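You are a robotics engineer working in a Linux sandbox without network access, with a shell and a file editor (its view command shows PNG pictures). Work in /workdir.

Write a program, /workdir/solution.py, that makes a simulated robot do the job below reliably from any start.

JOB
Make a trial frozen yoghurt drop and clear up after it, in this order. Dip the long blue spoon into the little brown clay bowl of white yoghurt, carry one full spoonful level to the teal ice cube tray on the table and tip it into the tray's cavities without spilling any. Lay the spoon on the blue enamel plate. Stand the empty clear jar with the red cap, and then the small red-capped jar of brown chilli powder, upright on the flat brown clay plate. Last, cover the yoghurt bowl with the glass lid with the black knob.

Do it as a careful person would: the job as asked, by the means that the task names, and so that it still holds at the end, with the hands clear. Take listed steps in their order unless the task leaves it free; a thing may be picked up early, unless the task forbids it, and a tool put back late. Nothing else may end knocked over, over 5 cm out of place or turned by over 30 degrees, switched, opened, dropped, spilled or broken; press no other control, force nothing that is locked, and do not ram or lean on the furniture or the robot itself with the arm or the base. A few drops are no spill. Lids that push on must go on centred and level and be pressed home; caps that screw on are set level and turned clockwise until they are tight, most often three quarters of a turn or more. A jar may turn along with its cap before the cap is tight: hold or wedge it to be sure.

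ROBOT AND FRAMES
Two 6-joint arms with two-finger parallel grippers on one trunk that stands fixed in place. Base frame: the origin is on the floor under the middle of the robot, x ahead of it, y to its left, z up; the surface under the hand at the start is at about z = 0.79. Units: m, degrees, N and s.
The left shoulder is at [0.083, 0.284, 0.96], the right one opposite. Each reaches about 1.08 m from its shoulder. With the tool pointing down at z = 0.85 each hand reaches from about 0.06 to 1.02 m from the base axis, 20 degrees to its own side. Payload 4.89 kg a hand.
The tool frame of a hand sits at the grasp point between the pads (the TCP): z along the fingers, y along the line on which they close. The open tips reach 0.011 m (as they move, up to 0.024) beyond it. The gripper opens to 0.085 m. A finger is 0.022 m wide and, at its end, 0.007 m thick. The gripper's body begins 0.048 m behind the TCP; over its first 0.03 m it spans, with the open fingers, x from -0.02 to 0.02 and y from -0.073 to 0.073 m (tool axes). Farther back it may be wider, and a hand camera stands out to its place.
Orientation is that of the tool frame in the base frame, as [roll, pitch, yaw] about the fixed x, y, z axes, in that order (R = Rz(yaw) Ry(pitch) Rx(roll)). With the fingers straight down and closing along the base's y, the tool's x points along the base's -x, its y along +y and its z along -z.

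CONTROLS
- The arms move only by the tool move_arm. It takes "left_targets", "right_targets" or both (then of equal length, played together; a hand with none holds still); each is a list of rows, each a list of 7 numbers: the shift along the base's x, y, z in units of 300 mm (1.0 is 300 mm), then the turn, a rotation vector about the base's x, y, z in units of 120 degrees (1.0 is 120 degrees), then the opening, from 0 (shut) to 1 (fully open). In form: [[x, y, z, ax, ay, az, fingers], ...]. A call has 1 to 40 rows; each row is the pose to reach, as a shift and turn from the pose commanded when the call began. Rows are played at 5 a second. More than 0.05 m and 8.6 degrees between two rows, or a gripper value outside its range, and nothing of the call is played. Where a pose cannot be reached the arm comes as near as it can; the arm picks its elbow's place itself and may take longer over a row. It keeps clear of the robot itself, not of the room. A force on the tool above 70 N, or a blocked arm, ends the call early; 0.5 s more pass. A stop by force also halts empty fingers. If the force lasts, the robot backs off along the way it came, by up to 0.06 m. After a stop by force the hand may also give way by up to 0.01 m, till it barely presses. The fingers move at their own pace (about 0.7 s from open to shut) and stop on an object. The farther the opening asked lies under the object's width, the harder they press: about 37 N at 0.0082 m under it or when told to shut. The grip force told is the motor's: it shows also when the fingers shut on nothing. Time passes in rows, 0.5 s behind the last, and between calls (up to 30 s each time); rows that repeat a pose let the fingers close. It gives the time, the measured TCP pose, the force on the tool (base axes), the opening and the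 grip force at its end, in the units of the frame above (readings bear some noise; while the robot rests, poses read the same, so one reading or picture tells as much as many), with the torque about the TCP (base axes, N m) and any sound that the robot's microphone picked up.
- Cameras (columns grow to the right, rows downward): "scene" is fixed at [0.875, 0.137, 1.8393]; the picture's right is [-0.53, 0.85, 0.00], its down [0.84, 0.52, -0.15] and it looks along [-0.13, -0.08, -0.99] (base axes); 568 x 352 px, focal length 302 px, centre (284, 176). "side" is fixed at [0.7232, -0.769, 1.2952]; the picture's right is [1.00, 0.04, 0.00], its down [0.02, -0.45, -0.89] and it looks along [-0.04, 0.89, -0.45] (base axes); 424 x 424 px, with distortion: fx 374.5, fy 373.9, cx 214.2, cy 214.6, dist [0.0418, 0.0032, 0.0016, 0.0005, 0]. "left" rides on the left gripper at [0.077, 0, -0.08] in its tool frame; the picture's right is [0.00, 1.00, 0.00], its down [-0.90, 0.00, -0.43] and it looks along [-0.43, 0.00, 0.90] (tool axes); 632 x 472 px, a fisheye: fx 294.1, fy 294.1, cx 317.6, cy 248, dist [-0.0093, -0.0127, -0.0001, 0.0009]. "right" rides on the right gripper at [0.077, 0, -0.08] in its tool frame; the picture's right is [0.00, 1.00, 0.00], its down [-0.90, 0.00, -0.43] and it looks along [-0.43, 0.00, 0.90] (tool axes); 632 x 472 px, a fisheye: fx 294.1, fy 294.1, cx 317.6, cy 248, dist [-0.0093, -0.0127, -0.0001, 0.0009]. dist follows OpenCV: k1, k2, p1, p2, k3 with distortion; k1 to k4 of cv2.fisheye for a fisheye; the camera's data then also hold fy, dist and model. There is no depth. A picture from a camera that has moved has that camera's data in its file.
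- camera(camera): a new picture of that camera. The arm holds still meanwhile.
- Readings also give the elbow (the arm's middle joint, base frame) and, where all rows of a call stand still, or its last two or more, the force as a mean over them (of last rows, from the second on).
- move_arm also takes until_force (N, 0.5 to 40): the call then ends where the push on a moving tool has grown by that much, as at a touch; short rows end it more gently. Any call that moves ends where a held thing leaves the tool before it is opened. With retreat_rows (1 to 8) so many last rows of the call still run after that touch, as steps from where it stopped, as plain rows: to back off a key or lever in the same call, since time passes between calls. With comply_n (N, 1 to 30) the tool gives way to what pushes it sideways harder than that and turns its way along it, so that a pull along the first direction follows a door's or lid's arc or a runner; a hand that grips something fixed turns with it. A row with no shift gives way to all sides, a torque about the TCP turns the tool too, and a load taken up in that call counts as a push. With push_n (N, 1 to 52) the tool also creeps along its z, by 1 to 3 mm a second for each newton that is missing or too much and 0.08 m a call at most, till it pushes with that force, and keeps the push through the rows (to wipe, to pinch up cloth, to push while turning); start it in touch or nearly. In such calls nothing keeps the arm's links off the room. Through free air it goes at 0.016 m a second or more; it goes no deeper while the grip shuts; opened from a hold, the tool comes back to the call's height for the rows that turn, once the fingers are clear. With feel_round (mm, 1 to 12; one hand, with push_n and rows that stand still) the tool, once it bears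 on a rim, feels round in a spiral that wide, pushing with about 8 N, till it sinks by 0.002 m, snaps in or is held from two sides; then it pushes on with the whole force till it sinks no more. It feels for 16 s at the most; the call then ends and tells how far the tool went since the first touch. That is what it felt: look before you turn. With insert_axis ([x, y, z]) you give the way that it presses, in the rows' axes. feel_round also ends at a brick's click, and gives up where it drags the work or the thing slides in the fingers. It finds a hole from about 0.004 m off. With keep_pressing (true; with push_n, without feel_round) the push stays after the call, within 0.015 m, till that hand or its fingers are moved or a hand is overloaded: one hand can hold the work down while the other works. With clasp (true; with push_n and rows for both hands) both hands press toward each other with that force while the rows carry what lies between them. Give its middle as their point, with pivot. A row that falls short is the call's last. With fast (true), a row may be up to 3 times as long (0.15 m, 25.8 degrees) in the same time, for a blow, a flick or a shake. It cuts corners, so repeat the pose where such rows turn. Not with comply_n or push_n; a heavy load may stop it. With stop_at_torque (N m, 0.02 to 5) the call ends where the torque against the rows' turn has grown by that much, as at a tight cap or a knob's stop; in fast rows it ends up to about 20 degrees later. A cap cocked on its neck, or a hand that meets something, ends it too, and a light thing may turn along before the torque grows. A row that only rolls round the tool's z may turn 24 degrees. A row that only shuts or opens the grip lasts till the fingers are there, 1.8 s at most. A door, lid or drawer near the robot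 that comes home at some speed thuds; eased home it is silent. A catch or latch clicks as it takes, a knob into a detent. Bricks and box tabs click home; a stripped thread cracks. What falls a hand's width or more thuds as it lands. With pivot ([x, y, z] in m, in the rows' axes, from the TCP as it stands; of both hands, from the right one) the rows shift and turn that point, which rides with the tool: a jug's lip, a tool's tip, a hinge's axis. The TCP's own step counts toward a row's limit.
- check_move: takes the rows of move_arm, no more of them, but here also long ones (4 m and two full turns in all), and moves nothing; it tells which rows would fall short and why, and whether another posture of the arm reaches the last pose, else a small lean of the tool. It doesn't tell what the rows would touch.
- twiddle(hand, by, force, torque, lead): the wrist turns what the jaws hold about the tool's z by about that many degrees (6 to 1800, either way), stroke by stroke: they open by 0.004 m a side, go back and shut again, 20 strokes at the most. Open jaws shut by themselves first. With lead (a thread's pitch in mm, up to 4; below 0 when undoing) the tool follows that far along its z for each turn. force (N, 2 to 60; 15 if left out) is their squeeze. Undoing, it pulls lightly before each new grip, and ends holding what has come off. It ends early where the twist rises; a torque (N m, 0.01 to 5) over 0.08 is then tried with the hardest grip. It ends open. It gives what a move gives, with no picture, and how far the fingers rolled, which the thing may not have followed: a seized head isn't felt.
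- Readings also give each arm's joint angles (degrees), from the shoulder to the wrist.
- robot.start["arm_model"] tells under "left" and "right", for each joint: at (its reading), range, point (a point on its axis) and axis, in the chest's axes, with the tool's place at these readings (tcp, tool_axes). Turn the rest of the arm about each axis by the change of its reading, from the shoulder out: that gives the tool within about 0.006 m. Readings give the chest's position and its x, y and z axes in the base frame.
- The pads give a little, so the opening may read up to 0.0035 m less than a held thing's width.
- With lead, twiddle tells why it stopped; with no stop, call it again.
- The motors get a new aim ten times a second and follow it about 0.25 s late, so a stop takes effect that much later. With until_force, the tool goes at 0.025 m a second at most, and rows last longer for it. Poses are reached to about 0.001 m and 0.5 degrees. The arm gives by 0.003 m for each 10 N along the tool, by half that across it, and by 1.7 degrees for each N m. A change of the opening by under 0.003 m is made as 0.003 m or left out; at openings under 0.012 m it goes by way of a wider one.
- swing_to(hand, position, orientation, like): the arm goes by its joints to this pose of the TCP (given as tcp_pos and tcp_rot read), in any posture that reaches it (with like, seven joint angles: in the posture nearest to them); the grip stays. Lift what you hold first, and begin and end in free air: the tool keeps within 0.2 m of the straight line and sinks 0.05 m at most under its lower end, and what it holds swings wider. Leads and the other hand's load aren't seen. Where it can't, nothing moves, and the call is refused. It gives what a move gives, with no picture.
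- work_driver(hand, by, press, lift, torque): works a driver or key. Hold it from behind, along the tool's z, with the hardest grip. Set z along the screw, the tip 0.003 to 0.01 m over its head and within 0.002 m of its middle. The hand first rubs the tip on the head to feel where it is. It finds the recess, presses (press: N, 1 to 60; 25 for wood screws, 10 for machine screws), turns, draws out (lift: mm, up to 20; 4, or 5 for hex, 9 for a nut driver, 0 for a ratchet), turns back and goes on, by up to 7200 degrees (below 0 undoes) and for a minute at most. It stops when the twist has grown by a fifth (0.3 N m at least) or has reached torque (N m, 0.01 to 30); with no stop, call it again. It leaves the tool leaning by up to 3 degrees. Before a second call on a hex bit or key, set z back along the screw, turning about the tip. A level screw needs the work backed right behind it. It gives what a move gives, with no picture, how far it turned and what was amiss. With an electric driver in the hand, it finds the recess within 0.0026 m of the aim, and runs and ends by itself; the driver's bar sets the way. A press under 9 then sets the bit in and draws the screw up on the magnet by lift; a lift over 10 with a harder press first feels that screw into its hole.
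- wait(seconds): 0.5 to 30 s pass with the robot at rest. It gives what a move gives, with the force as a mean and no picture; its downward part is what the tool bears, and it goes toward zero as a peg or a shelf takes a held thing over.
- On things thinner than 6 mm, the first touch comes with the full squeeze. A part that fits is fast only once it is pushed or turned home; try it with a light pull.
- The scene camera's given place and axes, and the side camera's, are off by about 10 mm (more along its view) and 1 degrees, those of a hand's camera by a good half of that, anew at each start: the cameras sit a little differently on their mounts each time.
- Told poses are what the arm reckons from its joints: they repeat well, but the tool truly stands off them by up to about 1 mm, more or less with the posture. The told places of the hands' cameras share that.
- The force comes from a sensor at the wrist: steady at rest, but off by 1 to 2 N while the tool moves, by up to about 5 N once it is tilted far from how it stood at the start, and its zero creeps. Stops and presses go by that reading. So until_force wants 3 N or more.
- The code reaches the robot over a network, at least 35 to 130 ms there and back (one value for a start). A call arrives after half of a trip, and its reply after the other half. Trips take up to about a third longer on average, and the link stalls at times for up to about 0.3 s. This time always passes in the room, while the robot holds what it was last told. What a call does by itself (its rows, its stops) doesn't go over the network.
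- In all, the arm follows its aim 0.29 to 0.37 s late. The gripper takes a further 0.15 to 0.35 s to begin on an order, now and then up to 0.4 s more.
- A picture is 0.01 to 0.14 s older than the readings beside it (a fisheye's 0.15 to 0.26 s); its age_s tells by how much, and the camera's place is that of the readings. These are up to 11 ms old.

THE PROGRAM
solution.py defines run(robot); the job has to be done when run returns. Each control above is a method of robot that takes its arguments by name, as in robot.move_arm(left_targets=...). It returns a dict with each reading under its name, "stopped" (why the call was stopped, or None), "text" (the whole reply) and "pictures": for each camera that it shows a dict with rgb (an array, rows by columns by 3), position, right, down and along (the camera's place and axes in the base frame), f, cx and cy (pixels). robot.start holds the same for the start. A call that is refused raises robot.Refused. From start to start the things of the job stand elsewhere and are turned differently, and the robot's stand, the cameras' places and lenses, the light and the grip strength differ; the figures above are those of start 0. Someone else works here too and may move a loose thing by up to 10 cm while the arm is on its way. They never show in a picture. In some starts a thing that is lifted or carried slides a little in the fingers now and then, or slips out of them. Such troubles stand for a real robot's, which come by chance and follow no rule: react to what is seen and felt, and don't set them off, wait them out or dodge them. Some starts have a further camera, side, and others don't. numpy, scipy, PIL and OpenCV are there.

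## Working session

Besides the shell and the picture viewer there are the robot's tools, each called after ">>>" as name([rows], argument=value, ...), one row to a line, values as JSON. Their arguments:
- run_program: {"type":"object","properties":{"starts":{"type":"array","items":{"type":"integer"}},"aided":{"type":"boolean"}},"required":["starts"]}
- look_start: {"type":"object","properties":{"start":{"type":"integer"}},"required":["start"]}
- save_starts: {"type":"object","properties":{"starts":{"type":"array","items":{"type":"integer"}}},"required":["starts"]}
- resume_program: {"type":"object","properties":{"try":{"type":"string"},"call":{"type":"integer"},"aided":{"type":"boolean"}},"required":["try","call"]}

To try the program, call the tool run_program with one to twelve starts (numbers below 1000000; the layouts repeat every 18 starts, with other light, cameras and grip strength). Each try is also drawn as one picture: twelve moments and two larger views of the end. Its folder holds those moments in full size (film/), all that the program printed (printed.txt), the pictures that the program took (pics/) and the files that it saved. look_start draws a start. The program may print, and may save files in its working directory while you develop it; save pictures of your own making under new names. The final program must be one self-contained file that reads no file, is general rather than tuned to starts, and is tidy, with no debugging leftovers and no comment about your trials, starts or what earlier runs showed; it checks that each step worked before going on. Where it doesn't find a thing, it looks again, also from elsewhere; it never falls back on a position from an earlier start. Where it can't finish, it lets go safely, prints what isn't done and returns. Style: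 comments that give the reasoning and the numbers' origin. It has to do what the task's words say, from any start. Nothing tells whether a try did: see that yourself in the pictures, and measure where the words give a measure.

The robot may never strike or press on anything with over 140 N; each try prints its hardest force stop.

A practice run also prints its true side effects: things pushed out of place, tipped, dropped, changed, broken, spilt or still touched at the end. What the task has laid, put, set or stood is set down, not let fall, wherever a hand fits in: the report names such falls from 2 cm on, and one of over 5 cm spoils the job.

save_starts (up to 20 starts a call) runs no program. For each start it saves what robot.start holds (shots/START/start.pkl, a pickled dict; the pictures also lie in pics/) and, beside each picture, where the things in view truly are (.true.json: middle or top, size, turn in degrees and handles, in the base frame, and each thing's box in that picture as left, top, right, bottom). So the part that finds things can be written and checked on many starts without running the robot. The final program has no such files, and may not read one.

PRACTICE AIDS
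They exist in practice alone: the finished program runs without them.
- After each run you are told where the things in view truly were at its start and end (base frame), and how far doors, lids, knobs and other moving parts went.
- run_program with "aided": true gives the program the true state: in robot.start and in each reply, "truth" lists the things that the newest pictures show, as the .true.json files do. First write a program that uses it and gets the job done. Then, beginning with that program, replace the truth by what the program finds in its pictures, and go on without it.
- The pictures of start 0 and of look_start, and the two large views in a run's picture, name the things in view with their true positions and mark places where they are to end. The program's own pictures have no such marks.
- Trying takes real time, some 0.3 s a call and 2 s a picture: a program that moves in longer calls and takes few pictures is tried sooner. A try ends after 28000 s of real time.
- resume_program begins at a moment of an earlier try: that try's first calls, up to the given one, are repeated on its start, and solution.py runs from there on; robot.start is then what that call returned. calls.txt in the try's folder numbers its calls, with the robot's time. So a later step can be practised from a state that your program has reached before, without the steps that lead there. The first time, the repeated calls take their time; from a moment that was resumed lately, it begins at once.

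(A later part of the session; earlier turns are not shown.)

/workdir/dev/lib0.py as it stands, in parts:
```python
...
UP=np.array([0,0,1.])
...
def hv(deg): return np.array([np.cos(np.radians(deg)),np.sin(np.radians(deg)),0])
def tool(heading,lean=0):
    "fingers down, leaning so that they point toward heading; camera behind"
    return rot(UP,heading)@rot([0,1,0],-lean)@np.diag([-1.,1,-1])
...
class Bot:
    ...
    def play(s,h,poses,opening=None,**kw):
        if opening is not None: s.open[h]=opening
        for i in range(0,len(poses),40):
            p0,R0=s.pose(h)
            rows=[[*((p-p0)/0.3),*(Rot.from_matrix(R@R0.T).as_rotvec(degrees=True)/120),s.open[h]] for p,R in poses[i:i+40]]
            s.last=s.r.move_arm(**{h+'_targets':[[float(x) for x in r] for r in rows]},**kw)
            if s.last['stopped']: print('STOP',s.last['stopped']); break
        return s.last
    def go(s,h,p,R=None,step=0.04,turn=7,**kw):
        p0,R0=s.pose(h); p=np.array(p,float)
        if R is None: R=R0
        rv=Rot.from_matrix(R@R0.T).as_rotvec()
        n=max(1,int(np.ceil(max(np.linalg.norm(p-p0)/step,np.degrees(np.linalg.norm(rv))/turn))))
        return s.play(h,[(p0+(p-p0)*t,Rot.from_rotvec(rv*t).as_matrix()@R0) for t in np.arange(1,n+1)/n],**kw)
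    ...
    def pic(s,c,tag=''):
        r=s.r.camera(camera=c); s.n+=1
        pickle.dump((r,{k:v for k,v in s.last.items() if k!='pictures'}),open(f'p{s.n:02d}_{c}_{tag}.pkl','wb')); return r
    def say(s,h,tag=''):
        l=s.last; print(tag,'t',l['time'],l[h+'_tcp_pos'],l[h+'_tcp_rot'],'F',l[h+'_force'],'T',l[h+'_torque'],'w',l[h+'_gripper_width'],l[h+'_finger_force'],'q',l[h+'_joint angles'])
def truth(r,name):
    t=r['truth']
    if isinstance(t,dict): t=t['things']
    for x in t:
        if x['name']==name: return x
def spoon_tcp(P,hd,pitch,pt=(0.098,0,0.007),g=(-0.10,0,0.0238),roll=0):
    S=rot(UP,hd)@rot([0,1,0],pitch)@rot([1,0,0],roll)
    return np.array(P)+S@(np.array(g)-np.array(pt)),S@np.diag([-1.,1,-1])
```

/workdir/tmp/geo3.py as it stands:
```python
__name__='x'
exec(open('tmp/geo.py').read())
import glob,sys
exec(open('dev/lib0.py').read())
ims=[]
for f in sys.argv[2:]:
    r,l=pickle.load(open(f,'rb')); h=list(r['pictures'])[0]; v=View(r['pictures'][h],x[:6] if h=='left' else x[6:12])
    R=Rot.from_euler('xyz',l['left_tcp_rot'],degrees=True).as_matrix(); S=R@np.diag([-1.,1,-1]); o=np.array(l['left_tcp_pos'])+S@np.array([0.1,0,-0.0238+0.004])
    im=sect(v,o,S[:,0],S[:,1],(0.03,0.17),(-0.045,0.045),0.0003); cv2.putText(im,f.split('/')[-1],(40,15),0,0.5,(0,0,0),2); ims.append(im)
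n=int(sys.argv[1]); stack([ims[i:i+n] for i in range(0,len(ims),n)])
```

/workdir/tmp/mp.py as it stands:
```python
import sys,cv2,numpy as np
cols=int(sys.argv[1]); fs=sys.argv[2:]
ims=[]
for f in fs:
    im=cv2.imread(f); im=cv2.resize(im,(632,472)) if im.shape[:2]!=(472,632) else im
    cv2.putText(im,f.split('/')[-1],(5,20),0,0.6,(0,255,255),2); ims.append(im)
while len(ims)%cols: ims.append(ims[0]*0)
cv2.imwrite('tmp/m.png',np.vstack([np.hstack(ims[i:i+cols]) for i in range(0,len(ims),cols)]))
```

View /workdir/tmp/m.png

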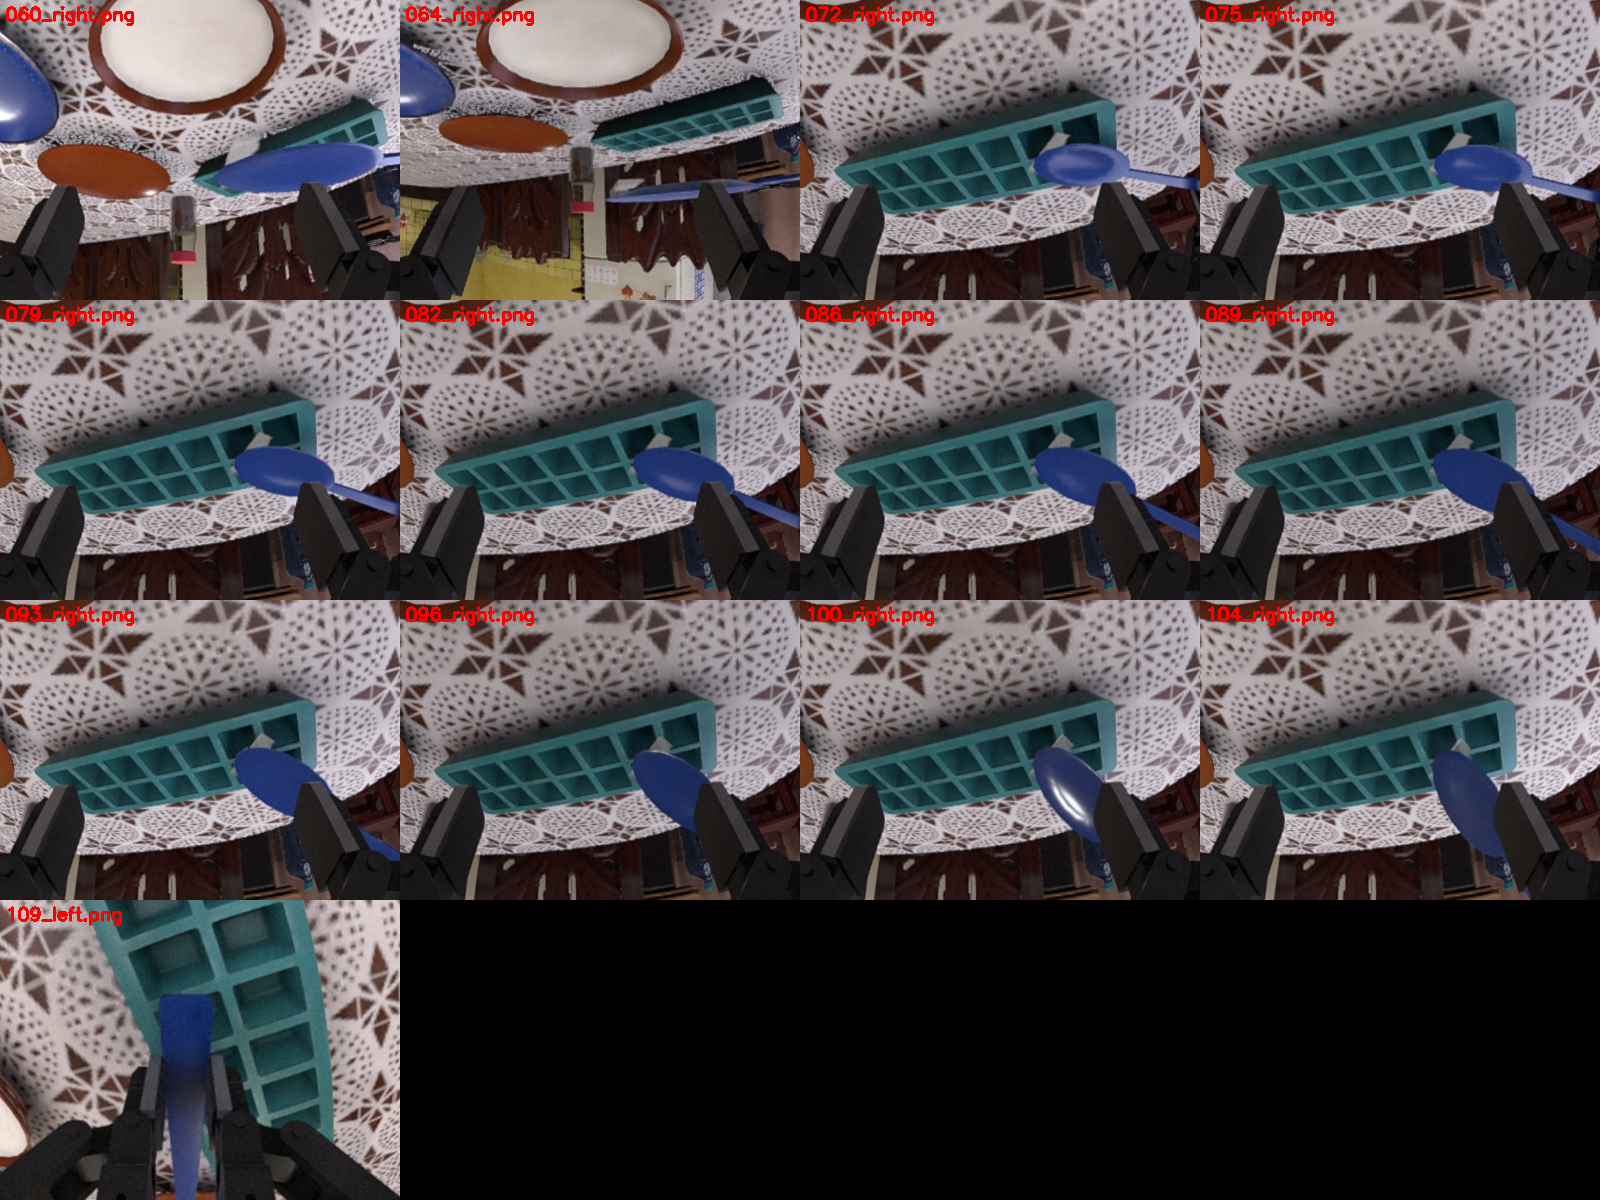

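View /workdir/runs/005_start0/film.png

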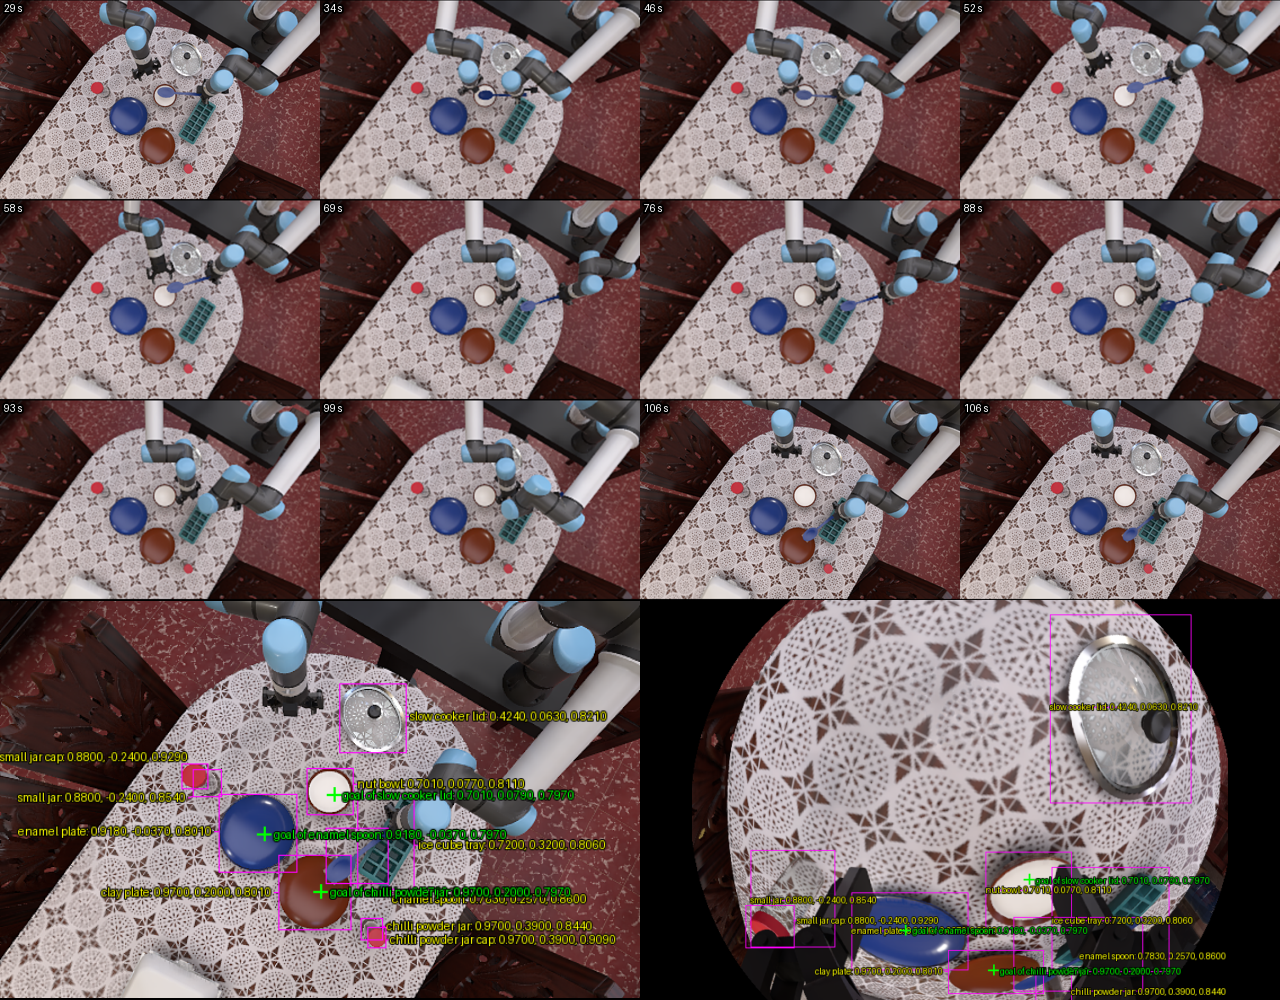

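```bash
cd /workdir; R=runs/005_start0; python3 - <<E
import cv2,glob,numpy as np
a=cv2.resize(cv2.imread('$R/pics/060_right.png')[240:360,320:540],None,fx=4,fy=4,interpolation=cv2.INTER_CUBIC)
b=cv2.resize(cv2.imread('$R/pics/064_right.png')[260:380,320:540],None,fx=4,fy=4,interpolation=cv2.INTER_CUBIC)
c=cv2.resize(cv2.imread('$R/pics/109_left.png')[60:380,200:500],None,fx=3,fy=3,interpolation=cv2.INTER_CUBIC)
cv2.imwrite('tmp/m.png',np.hstack([np.vstack([a[::-1,::-1],b[::-1,::-1]]),c]))
E
```

```text
(no output)
```

View /workdir/tmp/m.png

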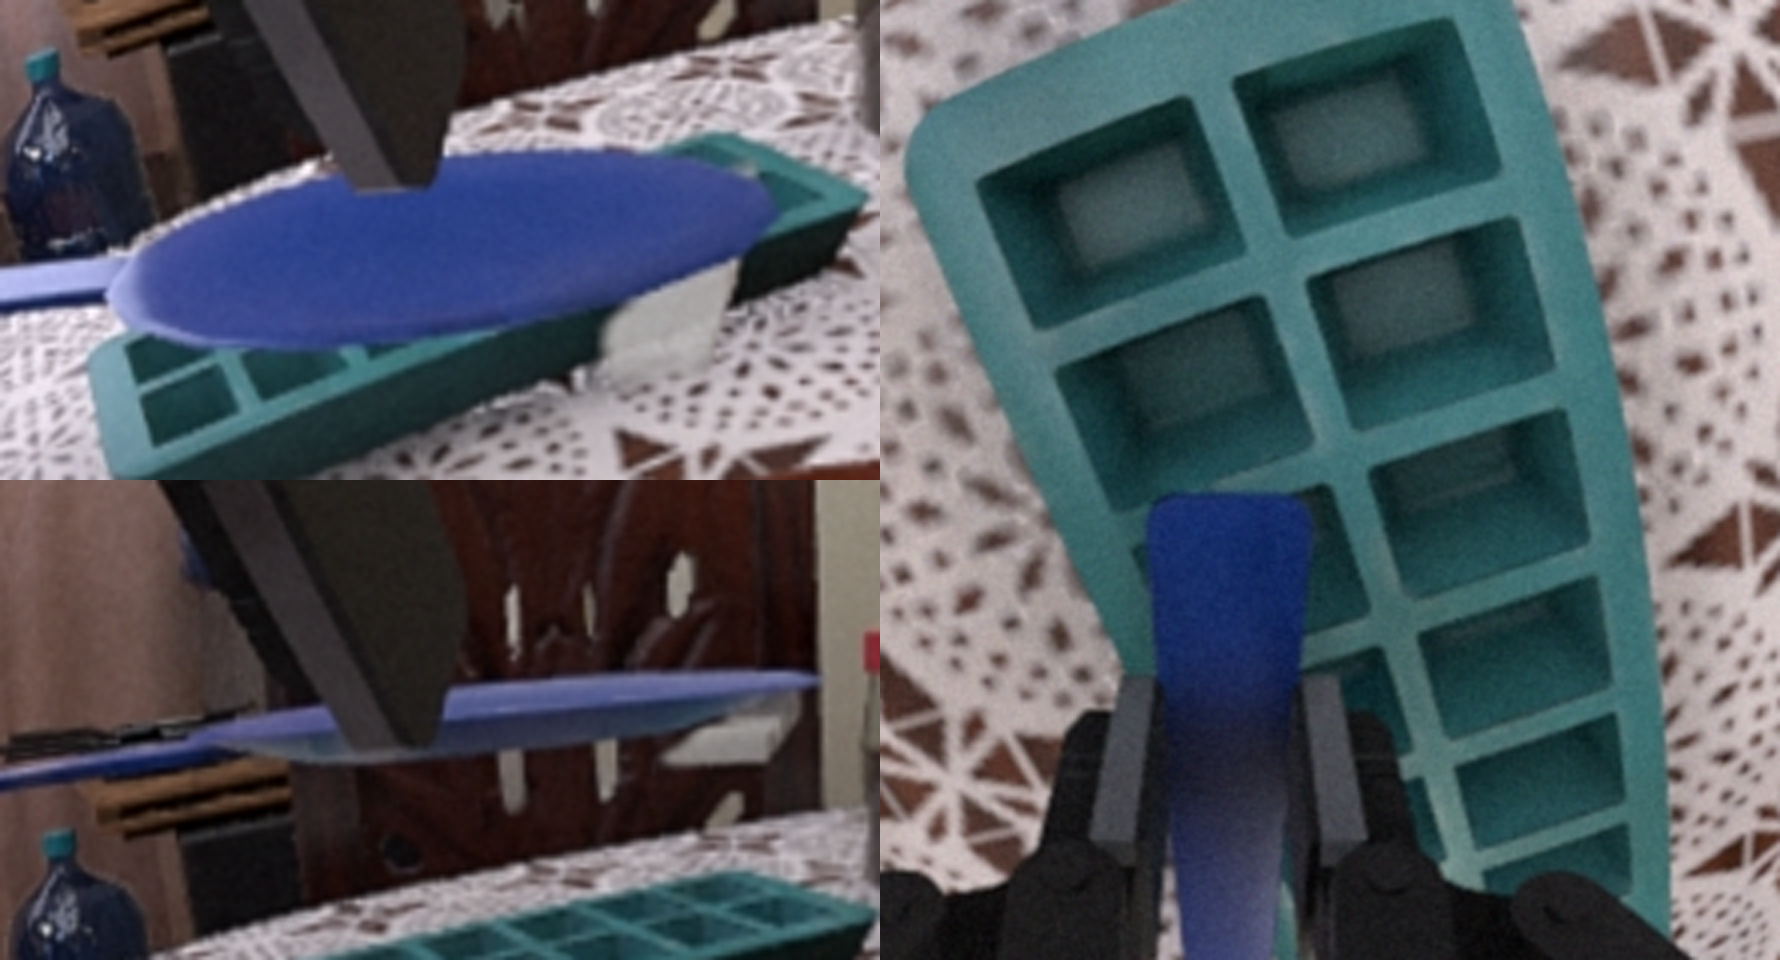

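```bash
cd /workdir; cat > dev/e5.py <<'E'
def run(robot):
    b=Bot(robot); h='left'; hd=-60; C=np.array([0.70,0.08,0]); TIP=(0.139,0,0.005)
    b.go('right',[0.55,-0.05,0.97],tool(70,20))
    b.go(h,*spoon_tcp([0.68,0.08,0.87],-40,0,TIP),step=0.01,turn=2)
    cav=np.array([0.58,0.2,0.85])
    b.go(h,*spoon_tcp(cav,-40,0,TIP),step=0.01,turn=2)
    b.go('right',[0.58,0.10,0.93],tool(70,20))
    for a in (30,60,85):
        b.go(h,*spoon_tcp(cav,-40,a,TIP),step=0.02,turn=4); b.last=robot.wait(seconds=3)
        r=b.pic('right','d')
E
cat dev/lib0.py dev/e5.py > solution.py
```

```text
(no output)
```

>>> resume_program(try="004_start0", call=44, aided=true)

```text
start 0: the program ran to its end; ended at 76 s after 13 calls; force stops 0; side effects: enamel spoon is still touched; picture: runs/006_start0/film.png
truly, at the start (base frame, m): enamel spoon middle [0.72, -0.139, 0.793], turned -90.0 degrees; nut bowl middle [0.7, 0.078, 0.811], turned -90.0 degrees; ice cube tray middle [0.72, 0.32, 0.806], turned 0.0 degrees; enamel plate middle [0.918, -0.037, 0.801], turned 89.0 degrees; small jar middle [0.88, -0.24, 0.854], turned -90.0 degrees; clay plate middle [0.97, 0.2, 0.801], turned -90.0 degrees; chilli powder jar middle [0.97, 0.39, 0.844], turned -90.0 degrees; slow cooker lid middle [0.424, 0.063, 0.821], turned -119.0 degrees; small jar cap middle [0.88, -0.24, 0.929], turned -90.0 degrees; chilli powder jar cap middle [0.97, 0.39, 0.909], turned -90.0 degrees
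truly, at the end (base frame, m): enamel spoon middle [0.573, 0.205, 0.982], turned -45.0 degrees; nut bowl middle [0.701, 0.077, 0.811], turned -91.0 degrees; ice cube tray middle [0.72, 0.32, 0.806], turned 0.0 degrees; enamel plate middle [0.918, -0.037, 0.801], turned 89.0 degrees; small jar middle [0.88, -0.24, 0.854], turned -90.0 degrees; clay plate middle [0.97, 0.2, 0.801], turned -90.0 degrees; chilli powder jar middle [0.97, 0.39, 0.844], turned -90.0 degrees; slow cooker lid middle [0.424, 0.063, 0.821], turned -119.0 degrees
```

```bash
cd /workdir; R=$(ls -d runs/* | tail -1); python3 tmp/mp.py 3 $(ls $R/pics/*right.png | tail -3)
```

```text
(no output)
```

View /workdir/tmp/m.png

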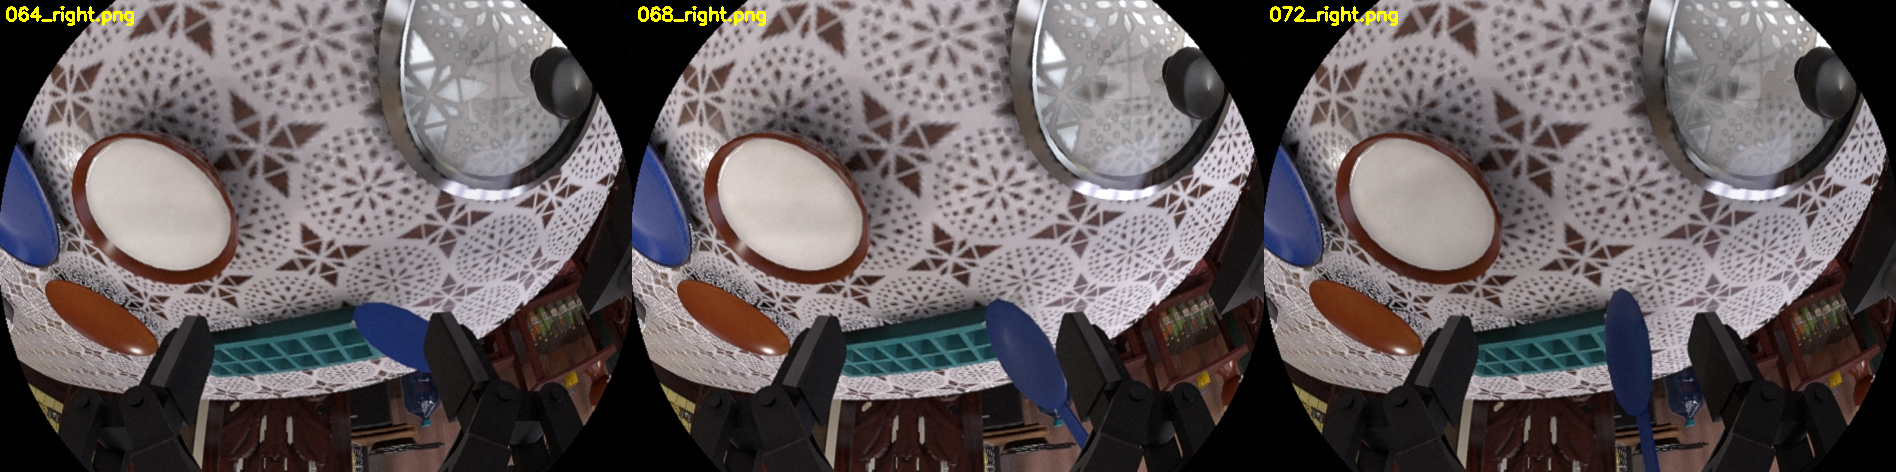

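```bash
cd /workdir; cat > dev/e6.py <<'E'
def run(robot):
    b=Bot(robot); h='left'; hd=-60; C=np.array([0.70,0.08,0])
    b.go('right',[0.715,0.054,0.93],tool(120,20))
    def P(u,z,a,roll=0): return spoon_tcp(C+u*hv(hd)+z*UP,hd,a,roll=roll)
    def path(keys):
        out=[]
        for (k0,_),(k1,n) in zip(keys,keys[1:]):
            out+=[P(*(np.array(k0)+(np.array(k1)-k0)*t)) for t in np.arange(1,n+1)/n]
        b.go(h,*P(*keys[0][0]),step=0.02,turn=4); b.play(h,out); b.say(h)
    def look(tag):
        r=b.pic('right',tag); print(tag,truth(r,'enamel spoon'),truth(r,'nut bowl')['centre'])
    out=(0.006,0.845,0,0)
    path([((0,0.85,18,0),0),((0.002,0.819,17,0),8),((0.002,0.819,17,0),10),((0.006,0.828,8,0),1),((0.006,0.839,0,0),1),(out,2)]); look('fast')
    b.last=robot.wait(seconds=3); look('fast2')
    path([((-0.02,0.87,35,0),0),((-0.018,0.829,35,0),8),((-0.008,0.821,24,0),5),((0.004,0.819,16,0),5),((0.011,0.824,10,0),5),((0.011,0.839,0,0),4),(out,2)]); look('drag')
    path([((0,0.86,18,20),0),((0,0.824,18,20),8),((0,0.824,18,20),5),((0.004,0.821,15,0),5),((0.011,0.824,10,0),3),((0.011,0.839,0,0),3),(out,2)]); look('roll')
    path([((0,0.85,18,0),0),((0.0,0.816,17,0),8),((0.0,0.816,17,0),2)]); look('press')
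    path([((0,0.816,17,0),0),((0.008,0.819,12,0),4),((0.011,0.824,8,0),3),((0.011,0.837,0,0),3),(out,2)]); look('press2')
E
cat dev/lib0.py dev/e6.py > solution.py
```

```text
(no output)
```

>>> resume_program(try="003_start0", call=21, aided=true)

```text
start 0: the program crashed; ended at 33 s after 3 calls; force stops 0; side effects: enamel spoon is still touched; picture: runs/007_start0/film.png
truly, at the start (base frame, m): enamel spoon middle [0.72, -0.139, 0.793], turned -90.0 degrees; nut bowl middle [0.7, 0.078, 0.811], turned -90.0 degrees; ice cube tray middle [0.72, 0.32, 0.806], turned 0.0 degrees; enamel plate middle [0.918, -0.037, 0.801], turned 89.0 degrees; small jar middle [0.88, -0.24, 0.854], turned -90.0 degrees; clay plate middle [0.97, 0.2, 0.801], turned -90.0 degrees; chilli powder jar middle [0.97, 0.39, 0.844], turned -90.0 degrees; slow cooker lid middle [0.424, 0.063, 0.821], turned -119.0 degrees; small jar cap middle [0.88, -0.24, 0.929], turned -90.0 degrees; chilli powder jar cap middle [0.97, 0.39, 0.909], turned -90.0 degrees
truly, at the end (base frame, m): enamel spoon middle [0.653, 0.163, 0.877], turned -60.0 degrees; nut bowl middle [0.7, 0.078, 0.811], turned -90.0 degrees; ice cube tray middle [0.72, 0.32, 0.806], turned 0.0 degrees; enamel plate middle [0.918, -0.037, 0.801], turned 89.0 degrees; small jar middle [0.88, -0.24, 0.854], turned -90.0 degrees; clay plate middle [0.97, 0.2, 0.801], turned -90.0 degrees; chilli powder jar middle [0.97, 0.39, 0.844], turned -90.0 degrees; slow cooker lid middle [0.424, 0.063, 0.821], turned -119.0 degrees; small jar cap middle [0.88, -0.24, 0.929], turned -90.0 degrees; chilli powder jar cap middle [0.97, 0.39, 0.909], turned -90.0 degrees
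Traceback (most recent call last):
  File "solution.py", line 75, in run
    path([((0,0.85,18,0),0),((0.002,0.819,17,0),8),((0.002,0.819,17,0),10),((0.006,0.828,8,0),1),((0.006,0.839,0,0),1),(out,2)]); look('fast')
    ~~~~^^^^^^^^^^^^^^^^^^^^^^^^^^^^^^^^^^^^^^^^^^^^^^^^^^^^^^^^^^^^^^^^^^^^^^^^^^^^^^^^^^^^^^^^^^^^^^^^^^^^^^^^^^^^^^^^^^^^^^^^
  File "solution.py", line 71, in path
    b.go(h,*P(*keys[0][0]),step=0.02,turn=4); b.play(h,out); b.say(h)
                                              ~~~~~~^^^^^^^
  File "solution.py", line 39, in play
    s.last=s.r.move_arm(**{h+'_targets':[[float(x) for x in r] for r in rows]},**kw)
           ~~~~~~~~~~~~^^^^^^^^^^^^^^^^^^^^^^^^^^^^^^^^^^^^^^^^^^^^^^^^^^^^^^^^^^^^^
Refused: row 19 steps farther than a row can; nothing moved
```

```bash
cd /workdir; R=$(ls -d runs/* | tail -1); python3 tmp/geo3.py 3 $R/p0*pkl
```

```text
Traceback (most recent call last):
  File "/workdir/tmp/geo3.py", line 7, in <module>
    r,l=pickle.load(open(f,'rb')); h=list(r['pictures'])[0]; v=View(r['pictures'][h],x[:6] if h=='left' else x[6:12])
                    ~~~~^^^^^^^^
FileNotFoundError: [Errno 2] No such file or directory: 'runs/007_start0/p0*pkl'
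```

View /workdir/tmp/m.png

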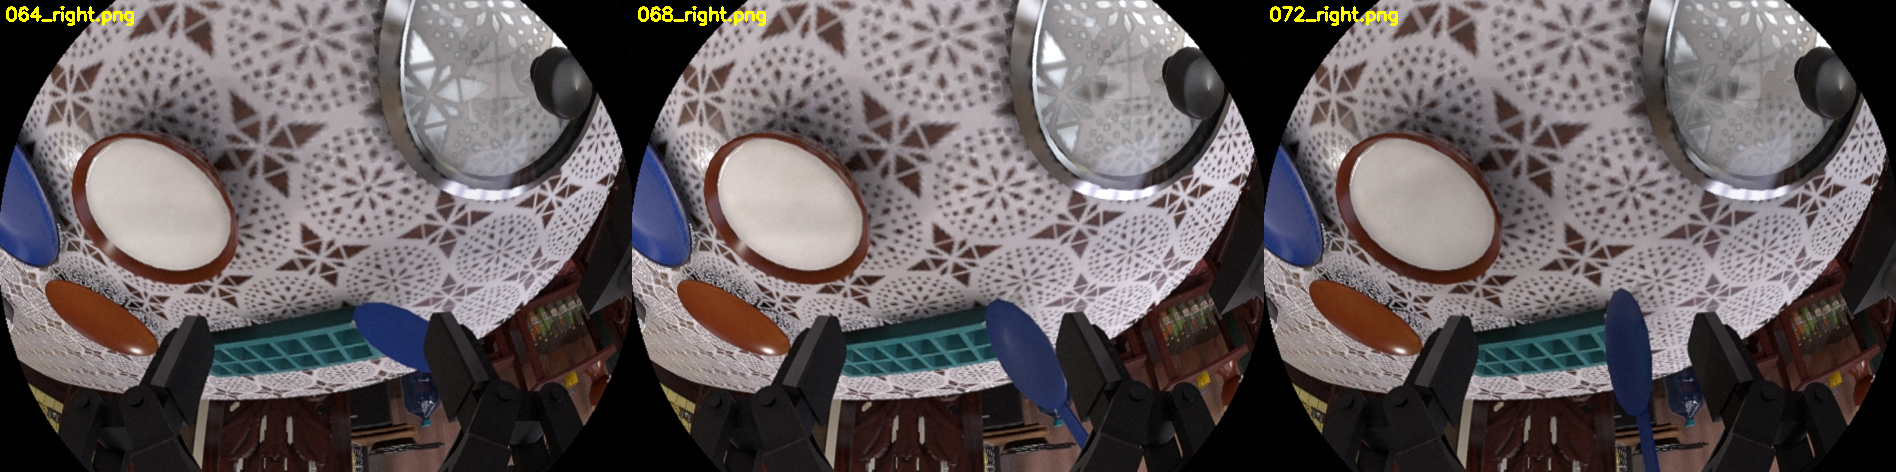

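```bash
cd /workdir; sed -i 's/(0.006,0.828,8,0),1),((0.006,0.839,0,0),1)/(0.006,0.827,9,0),1),((0.006,0.838,1,0),1)/' dev/e6.py; cat dev/lib0.py dev/e6.py > solution.py
```

```text
(no output)
```

>>> resume_program(try="003_start0", call=21, aided=true)

```text
start 0: the program ran to its end; ended at 69 s after 18 calls; force stops 0; side effects: enamel spoon is still touched; picture: runs/008_start0/film.png
truly, at the start (base frame, m): enamel spoon middle [0.72, -0.139, 0.793], turned -90.0 degrees; nut bowl middle [0.7, 0.078, 0.811], turned -90.0 degrees; ice cube tray middle [0.72, 0.32, 0.806], turned 0.0 degrees; enamel plate middle [0.918, -0.037, 0.801], turned 89.0 degrees; small jar middle [0.88, -0.24, 0.854], turned -90.0 degrees; clay plate middle [0.97, 0.2, 0.801], turned -90.0 degrees; chilli powder jar middle [0.97, 0.39, 0.844], turned -90.0 degrees; slow cooker lid middle [0.424, 0.063, 0.821], turned -119.0 degrees; small jar cap middle [0.88, -0.24, 0.929], turned -90.0 degrees; chilli powder jar cap middle [0.97, 0.39, 0.909], turned -90.0 degrees
truly, at the end (base frame, m): enamel spoon middle [0.654, 0.162, 0.844], turned -60.0 degrees; nut bowl middle [0.701, 0.077, 0.811], turned -91.0 degrees; ice cube tray middle [0.72, 0.32, 0.806], turned 0.0 degrees; enamel plate middle [0.918, -0.037, 0.801], turned 89.0 degrees; small jar middle [0.88, -0.24, 0.854], turned -90.0 degrees; clay plate middle [0.97, 0.2, 0.801], turned -90.0 degrees; chilli powder jar middle [0.97, 0.39, 0.844], turned -90.0 degrees; slow cooker lid middle [0.424, 0.063, 0.821], turned -119.0 degrees; small jar cap middle [0.88, -0.24, 0.929], turned -90.0 degrees; chilli powder jar cap middle [0.97, 0.39, 0.909], turned -90.0 degrees
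 t 38.3 [0.6035, 0.2461, 0.8616] [-179.9, -0.2, 120.3] F [0.6, -0.7, -1.9] T [0.17, 0.15, 0.0] w 0.0182 36.4 q [4.2, 21.4, 0.0, 108.5, 129.8, 90.1, -55.5]
fast {'name': 'enamel spoon', 'centre': [0.654, 0.16, 0.842], 'size': [0.277, 0.051, 0.007], 'yaw': -60.0, 'tilt': 0, 'foot_top_z': [0.838, 0.847]} [0.7, 0.078, 0.811]
fast2 {'name': 'enamel spoon', 'centre': [0.654, 0.16, 0.842], 'size': [0.277, 0.051, 0.007], 'yaw': -60.0, 'tilt': 0, 'foot_top_z': [0.838, 0.846]} [0.7, 0.078, 0.811]
 t 51.3 [0.6039, 0.2459, 0.8611] [180.0, -0.3, 119.9] F [0.7, -1.0, -1.3] T [0.23, 0.15, -0.01] w 0.0182 36.8 q [4.3, 21.5, 0.0, 108.5, 129.8, 90.2, -55.8]
drag {'name': 'enamel spoon', 'centre': [0.654, 0.16, 0.842], 'size': [0.277, 0.051, 0.007], 'yaw': -60.0, 'tilt': 0, 'foot_top_z': [0.837, 0.846]} [0.701, 0.077, 0.811]
 t 59.8 [0.6042, 0.246, 0.8617] [179.9, -0.1, 119.9] F [0.2, -0.2, -1.1] T [0.11, 0.07, 0.0] w 0.0182 36.5 q [4.2, 21.4, 0.0, 108.6, 130.0, 90.1, -55.9]
roll {'name': 'enamel spoon', 'centre': [0.654, 0.16, 0.843], 'size': [0.277, 0.051, 0.007], 'yaw': -60.0, 'tilt': 1, 'foot_top_z': [0.837, 0.848]} [0.701, 0.077, 0.811]
 t 64.5 [0.6071, 0.2392, 0.891] [180.0, -16.4, 119.9] F [2.5, -0.4, 0.9] T [-0.18, 0.22, 0.1] w 0.0182 36.5 q [10.1, 25.2, 0.0, 96.0, 110.4, 102.5, -48.7]
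press {'name': 'enamel spoon', 'centre': [0.653, 0.162, 0.845], 'size': [0.277, 0.051, 0.007], 'yaw': -60.0, 'tilt': 16, 'foot_top_z': [0.804, 0.885]} [0.701, 0.077, 0.811]
 t 68.8 [0.6035, 0.2471, 0.8607] [-179.8, -0.5, 120.4] F [-0.1, -0.7, -1.8] T [0.18, 0.03, -0.01] w 0.0182 37.1 q [4.2, 21.6, 0.0, 108.4, 129.5, 90.3, -55.4]
press2 {'name': 'enamel spoon', 'centre': [0.654, 0.161, 0.844], 'size': [0.277, 0.051, 0.007], 'yaw': -60.0, 'tilt': 2, 'foot_top_z': [0.836, 0.853]} [0.701, 0.077, 0.811]
```

```bash
cd /workdir; R=$(ls -d runs/* | tail -1); python3 tmp/geo3.py 3 $R/p0*pkl
```

```text
(no output)
```

View /workdir/tmp/m.png

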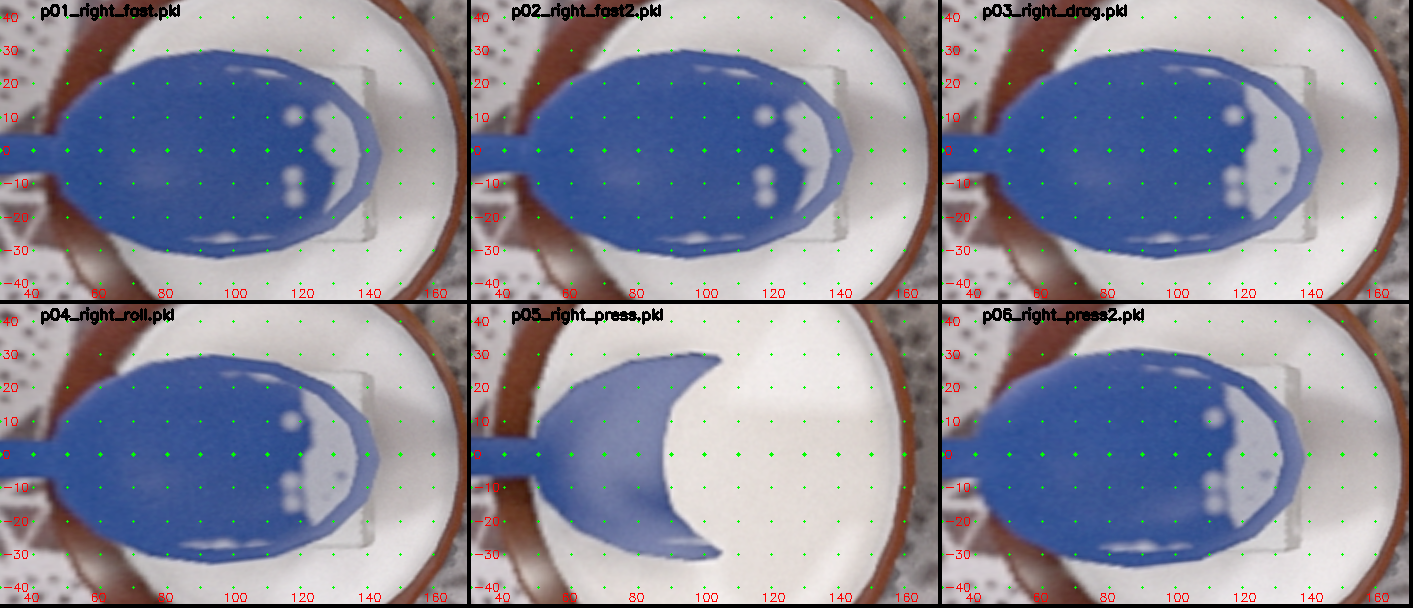

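```bash
cd /workdir; cat > dev/e7.py <<'E'
def run(robot):
    b=Bot(robot); h='left'; hd=-60; C=np.array([0.70,0.08,0]); TIP=(0.139,0,0.005)
    def P(u,z,a,roll=0): return spoon_tcp(C+u*hv(hd)+z*UP,hd,a,roll=roll)
    def path(keys):
        out=[]
        for (k0,_),(k1,n) in zip(keys,keys[1:]):
            out+=[P(*(np.array(k0)+(np.array(k1)-k0)*t)) for t in np.arange(1,n+1)/n]
        b.go(h,*P(*keys[0][0]),step=0.02,turn=4); b.play(h,out); b.say(h)
    def look(tag):
        r=b.pic('right',tag); print(tag,truth(r,'enamel spoon'),truth(r,'nut bowl')['centre'])
    out=(0.006,0.85,0,0)
    cav=np.array([0.72,0.32-0.0225,0.835])
    b.go('right',[0.72,0.06,0.95],tool(110,15)); robot.wait(seconds=1); look('a')
    for i in range(5):
        path([((0,0.85,18,0),0),((0.002,0.819,17,0),8),((0.002,0.819,17,0),10),((0.006,0.827,9,0),2),((0.006,0.838,1,0),2),(out,2)]); look('s')
        b.go(h,*spoon_tcp(cav+[0,0,0.015],hd,0,TIP),step=0.01)
        b.play(h,[spoon_tcp(cav,hd,a,TIP) for a in [0,0]+list(range(0,81,4))+[80]*10])
        b.play(h,[spoon_tcp(cav+[0,0,0.02],hd,a,TIP) for a in range(80,19,-6)])
    b.go(h,*spoon_tcp(cav+[0,0,0.05],hd,20,TIP)); look('b')
    b.go('right',[0.6,-0.1,1.0],tool(30,0))
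    b.go(h,[0.79,0.30,0.92],tool(-20,0)); b.pic(h)
E
cat dev/lib0.py dev/e7.py > solution.py
```

```text
(no output)
```

>>> resume_program(try="003_start0", call=21, aided=true)

```text
start 0: the program ran to its end; ended at 149 s after 38 calls; force stops 0; side effects: nut bowl was pushed out of place; ice tray was pushed out of place; enamel spoon is still touched; picture: runs/009_start0/film.png
truly, at the start (base frame, m): enamel spoon middle [0.72, -0.139, 0.793], turned -90.0 degrees; nut bowl middle [0.7, 0.078, 0.811], turned -90.0 degrees; ice cube tray middle [0.72, 0.32, 0.806], turned 0.0 degrees; enamel plate middle [0.918, -0.037, 0.801], turned 89.0 degrees; small jar middle [0.88, -0.24, 0.854], turned -90.0 degrees; clay plate middle [0.97, 0.2, 0.801], turned -90.0 degrees; chilli powder jar middle [0.97, 0.39, 0.844], turned -90.0 degrees; slow cooker lid middle [0.424, 0.063, 0.821], turned -119.0 degrees; small jar cap middle [0.88, -0.24, 0.929], turned -90.0 degrees; chilli powder jar cap middle [0.97, 0.39, 0.909], turned -90.0 degrees
truly, at the end (base frame, m): enamel spoon middle [0.883, 0.267, 0.891], turned -20.0 degrees; nut bowl middle [0.706, -0.02, 0.811], turned -82.0 degrees; ice cube tray middle [0.744, 0.43, 0.806], turned -25.0 degrees; enamel plate middle [0.918, -0.037, 0.801], turned 89.0 degrees; small jar middle [0.88, -0.24, 0.854], turned -90.0 degrees; clay plate middle [0.97, 0.2, 0.801], turned -90.0 degrees; chilli powder jar middle [0.97, 0.39, 0.844], turned -90.0 degrees; slow cooker lid middle [0.424, 0.063, 0.821], turned -119.0 degrees; chilli powder jar cap middle [0.97, 0.39, 0.909], turned -90.0 degrees; small jar cap middle [0.88, -0.24, 0.929], turned -90.0 degrees
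a {'name': 'enamel spoon', 'centre': [0.649, 0.164, 0.909], 'size': [0.277, 0.051, 0.007], 'yaw': -60.0, 'tilt': 0, 'foot_top_z': [0.906, 0.913]} [0.7, 0.078, 0.811]
 t 40.2 [0.604, 0.2462, 0.8673] [-180.0, 0.0, 120.3] F [-0.2, -0.6, -1.5] T [0.16, 0.03, -0.01] w 0.0182 36.7 q [4.2, 20.9, 0.0, 108.3, 129.2, 90.0, -55.5]
s {'name': 'enamel spoon', 'centre': [0.655, 0.16, 0.848], 'size': [0.277, 0.051, 0.007], 'yaw': -60.0, 'tilt': 1, 'foot_top_z': [0.843, 0.853]} [0.7, 0.078, 0.811]
 t 62.1 [0.6038, 0.246, 0.8664] [-179.8, -0.2, 120.0] F [1.1, 0.4, -2.6] T [0.29, 0.3, 0.02] w 0.0186 37.1 q [4.2, 21.0, 0.0, 108.1, 128.9, 90.1, -55.8]
s {'name': 'enamel spoon', 'centre': [0.653, 0.162, 0.825], 'size': [0.277, 0.051, 0.007], 'yaw': -60.0, 'tilt': 12, 'foot_top_z': [0.791, 0.858]} [0.706, -0.015, 0.811]
 t 84.1 [0.6039, 0.2458, 0.8664] [179.9, -0.1, 119.8] F [0.8, 0.8, -2.7] T [0.24, 0.26, 0.01] w 0.0186 36.8 q [4.3, 20.9, 0.0, 108.3, 129.3, 90.2, -55.9]
s {'name': 'enamel spoon', 'centre': [0.653, 0.162, 0.826], 'size': [0.277, 0.051, 0.007], 'yaw': -60.0, 'tilt': 12, 'foot_top_z': [0.793, 0.858]} [0.706, -0.018, 0.811]
 t 106.3 [0.6041, 0.2459, 0.8666] [179.9, 0.0, 119.9] F [1.0, 0.5, -2.9] T [0.32, 0.29, 0.02] w 0.0186 36.3 q [4.2, 20.9, 0.0, 108.4, 129.4, 90.1, -55.8]
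s {'name': 'enamel spoon', 'centre': [0.654, 0.162, 0.826], 'size': [0.277, 0.051, 0.007], 'yaw': -60.0, 'tilt': 12, 'foot_top_z': [0.794, 0.858]} [0.706, -0.019, 0.811]
 t 128.5 [0.6037, 0.2467, 0.8664] [-179.8, 0.1, 120.0] F [0.8, 0.8, -2.3] T [0.3, 0.28, 0.0] w 0.0186 36.3 q [4.0, 20.9, 0.0, 108.4, 129.1, 89.8, -56.0]
s {'name': 'enamel spoon', 'centre': [0.653, 0.163, 0.826], 'size': [0.277, 0.051, 0.007], 'yaw': -60.0, 'tilt': 12, 'foot_top_z': [0.795, 0.858]} [0.706, -0.02, 0.811]
b {'name': 'enamel spoon', 'centre': [0.652, 0.415, 0.924], 'size': [0.277, 0.051, 0.007], 'yaw': -60.0, 'tilt': 25, 'foot_top_z': [0.86, 0.987]} [0.706, -0.02, 0.811]
```

```bash
cd /workdir; R=$(ls -d runs/* | tail -1); python3 tmp/mp.py 3 $(ls $R/pics/*.png | tail -8 | sed -n '1,3p;6,8p')
```

```text
(no output)
```

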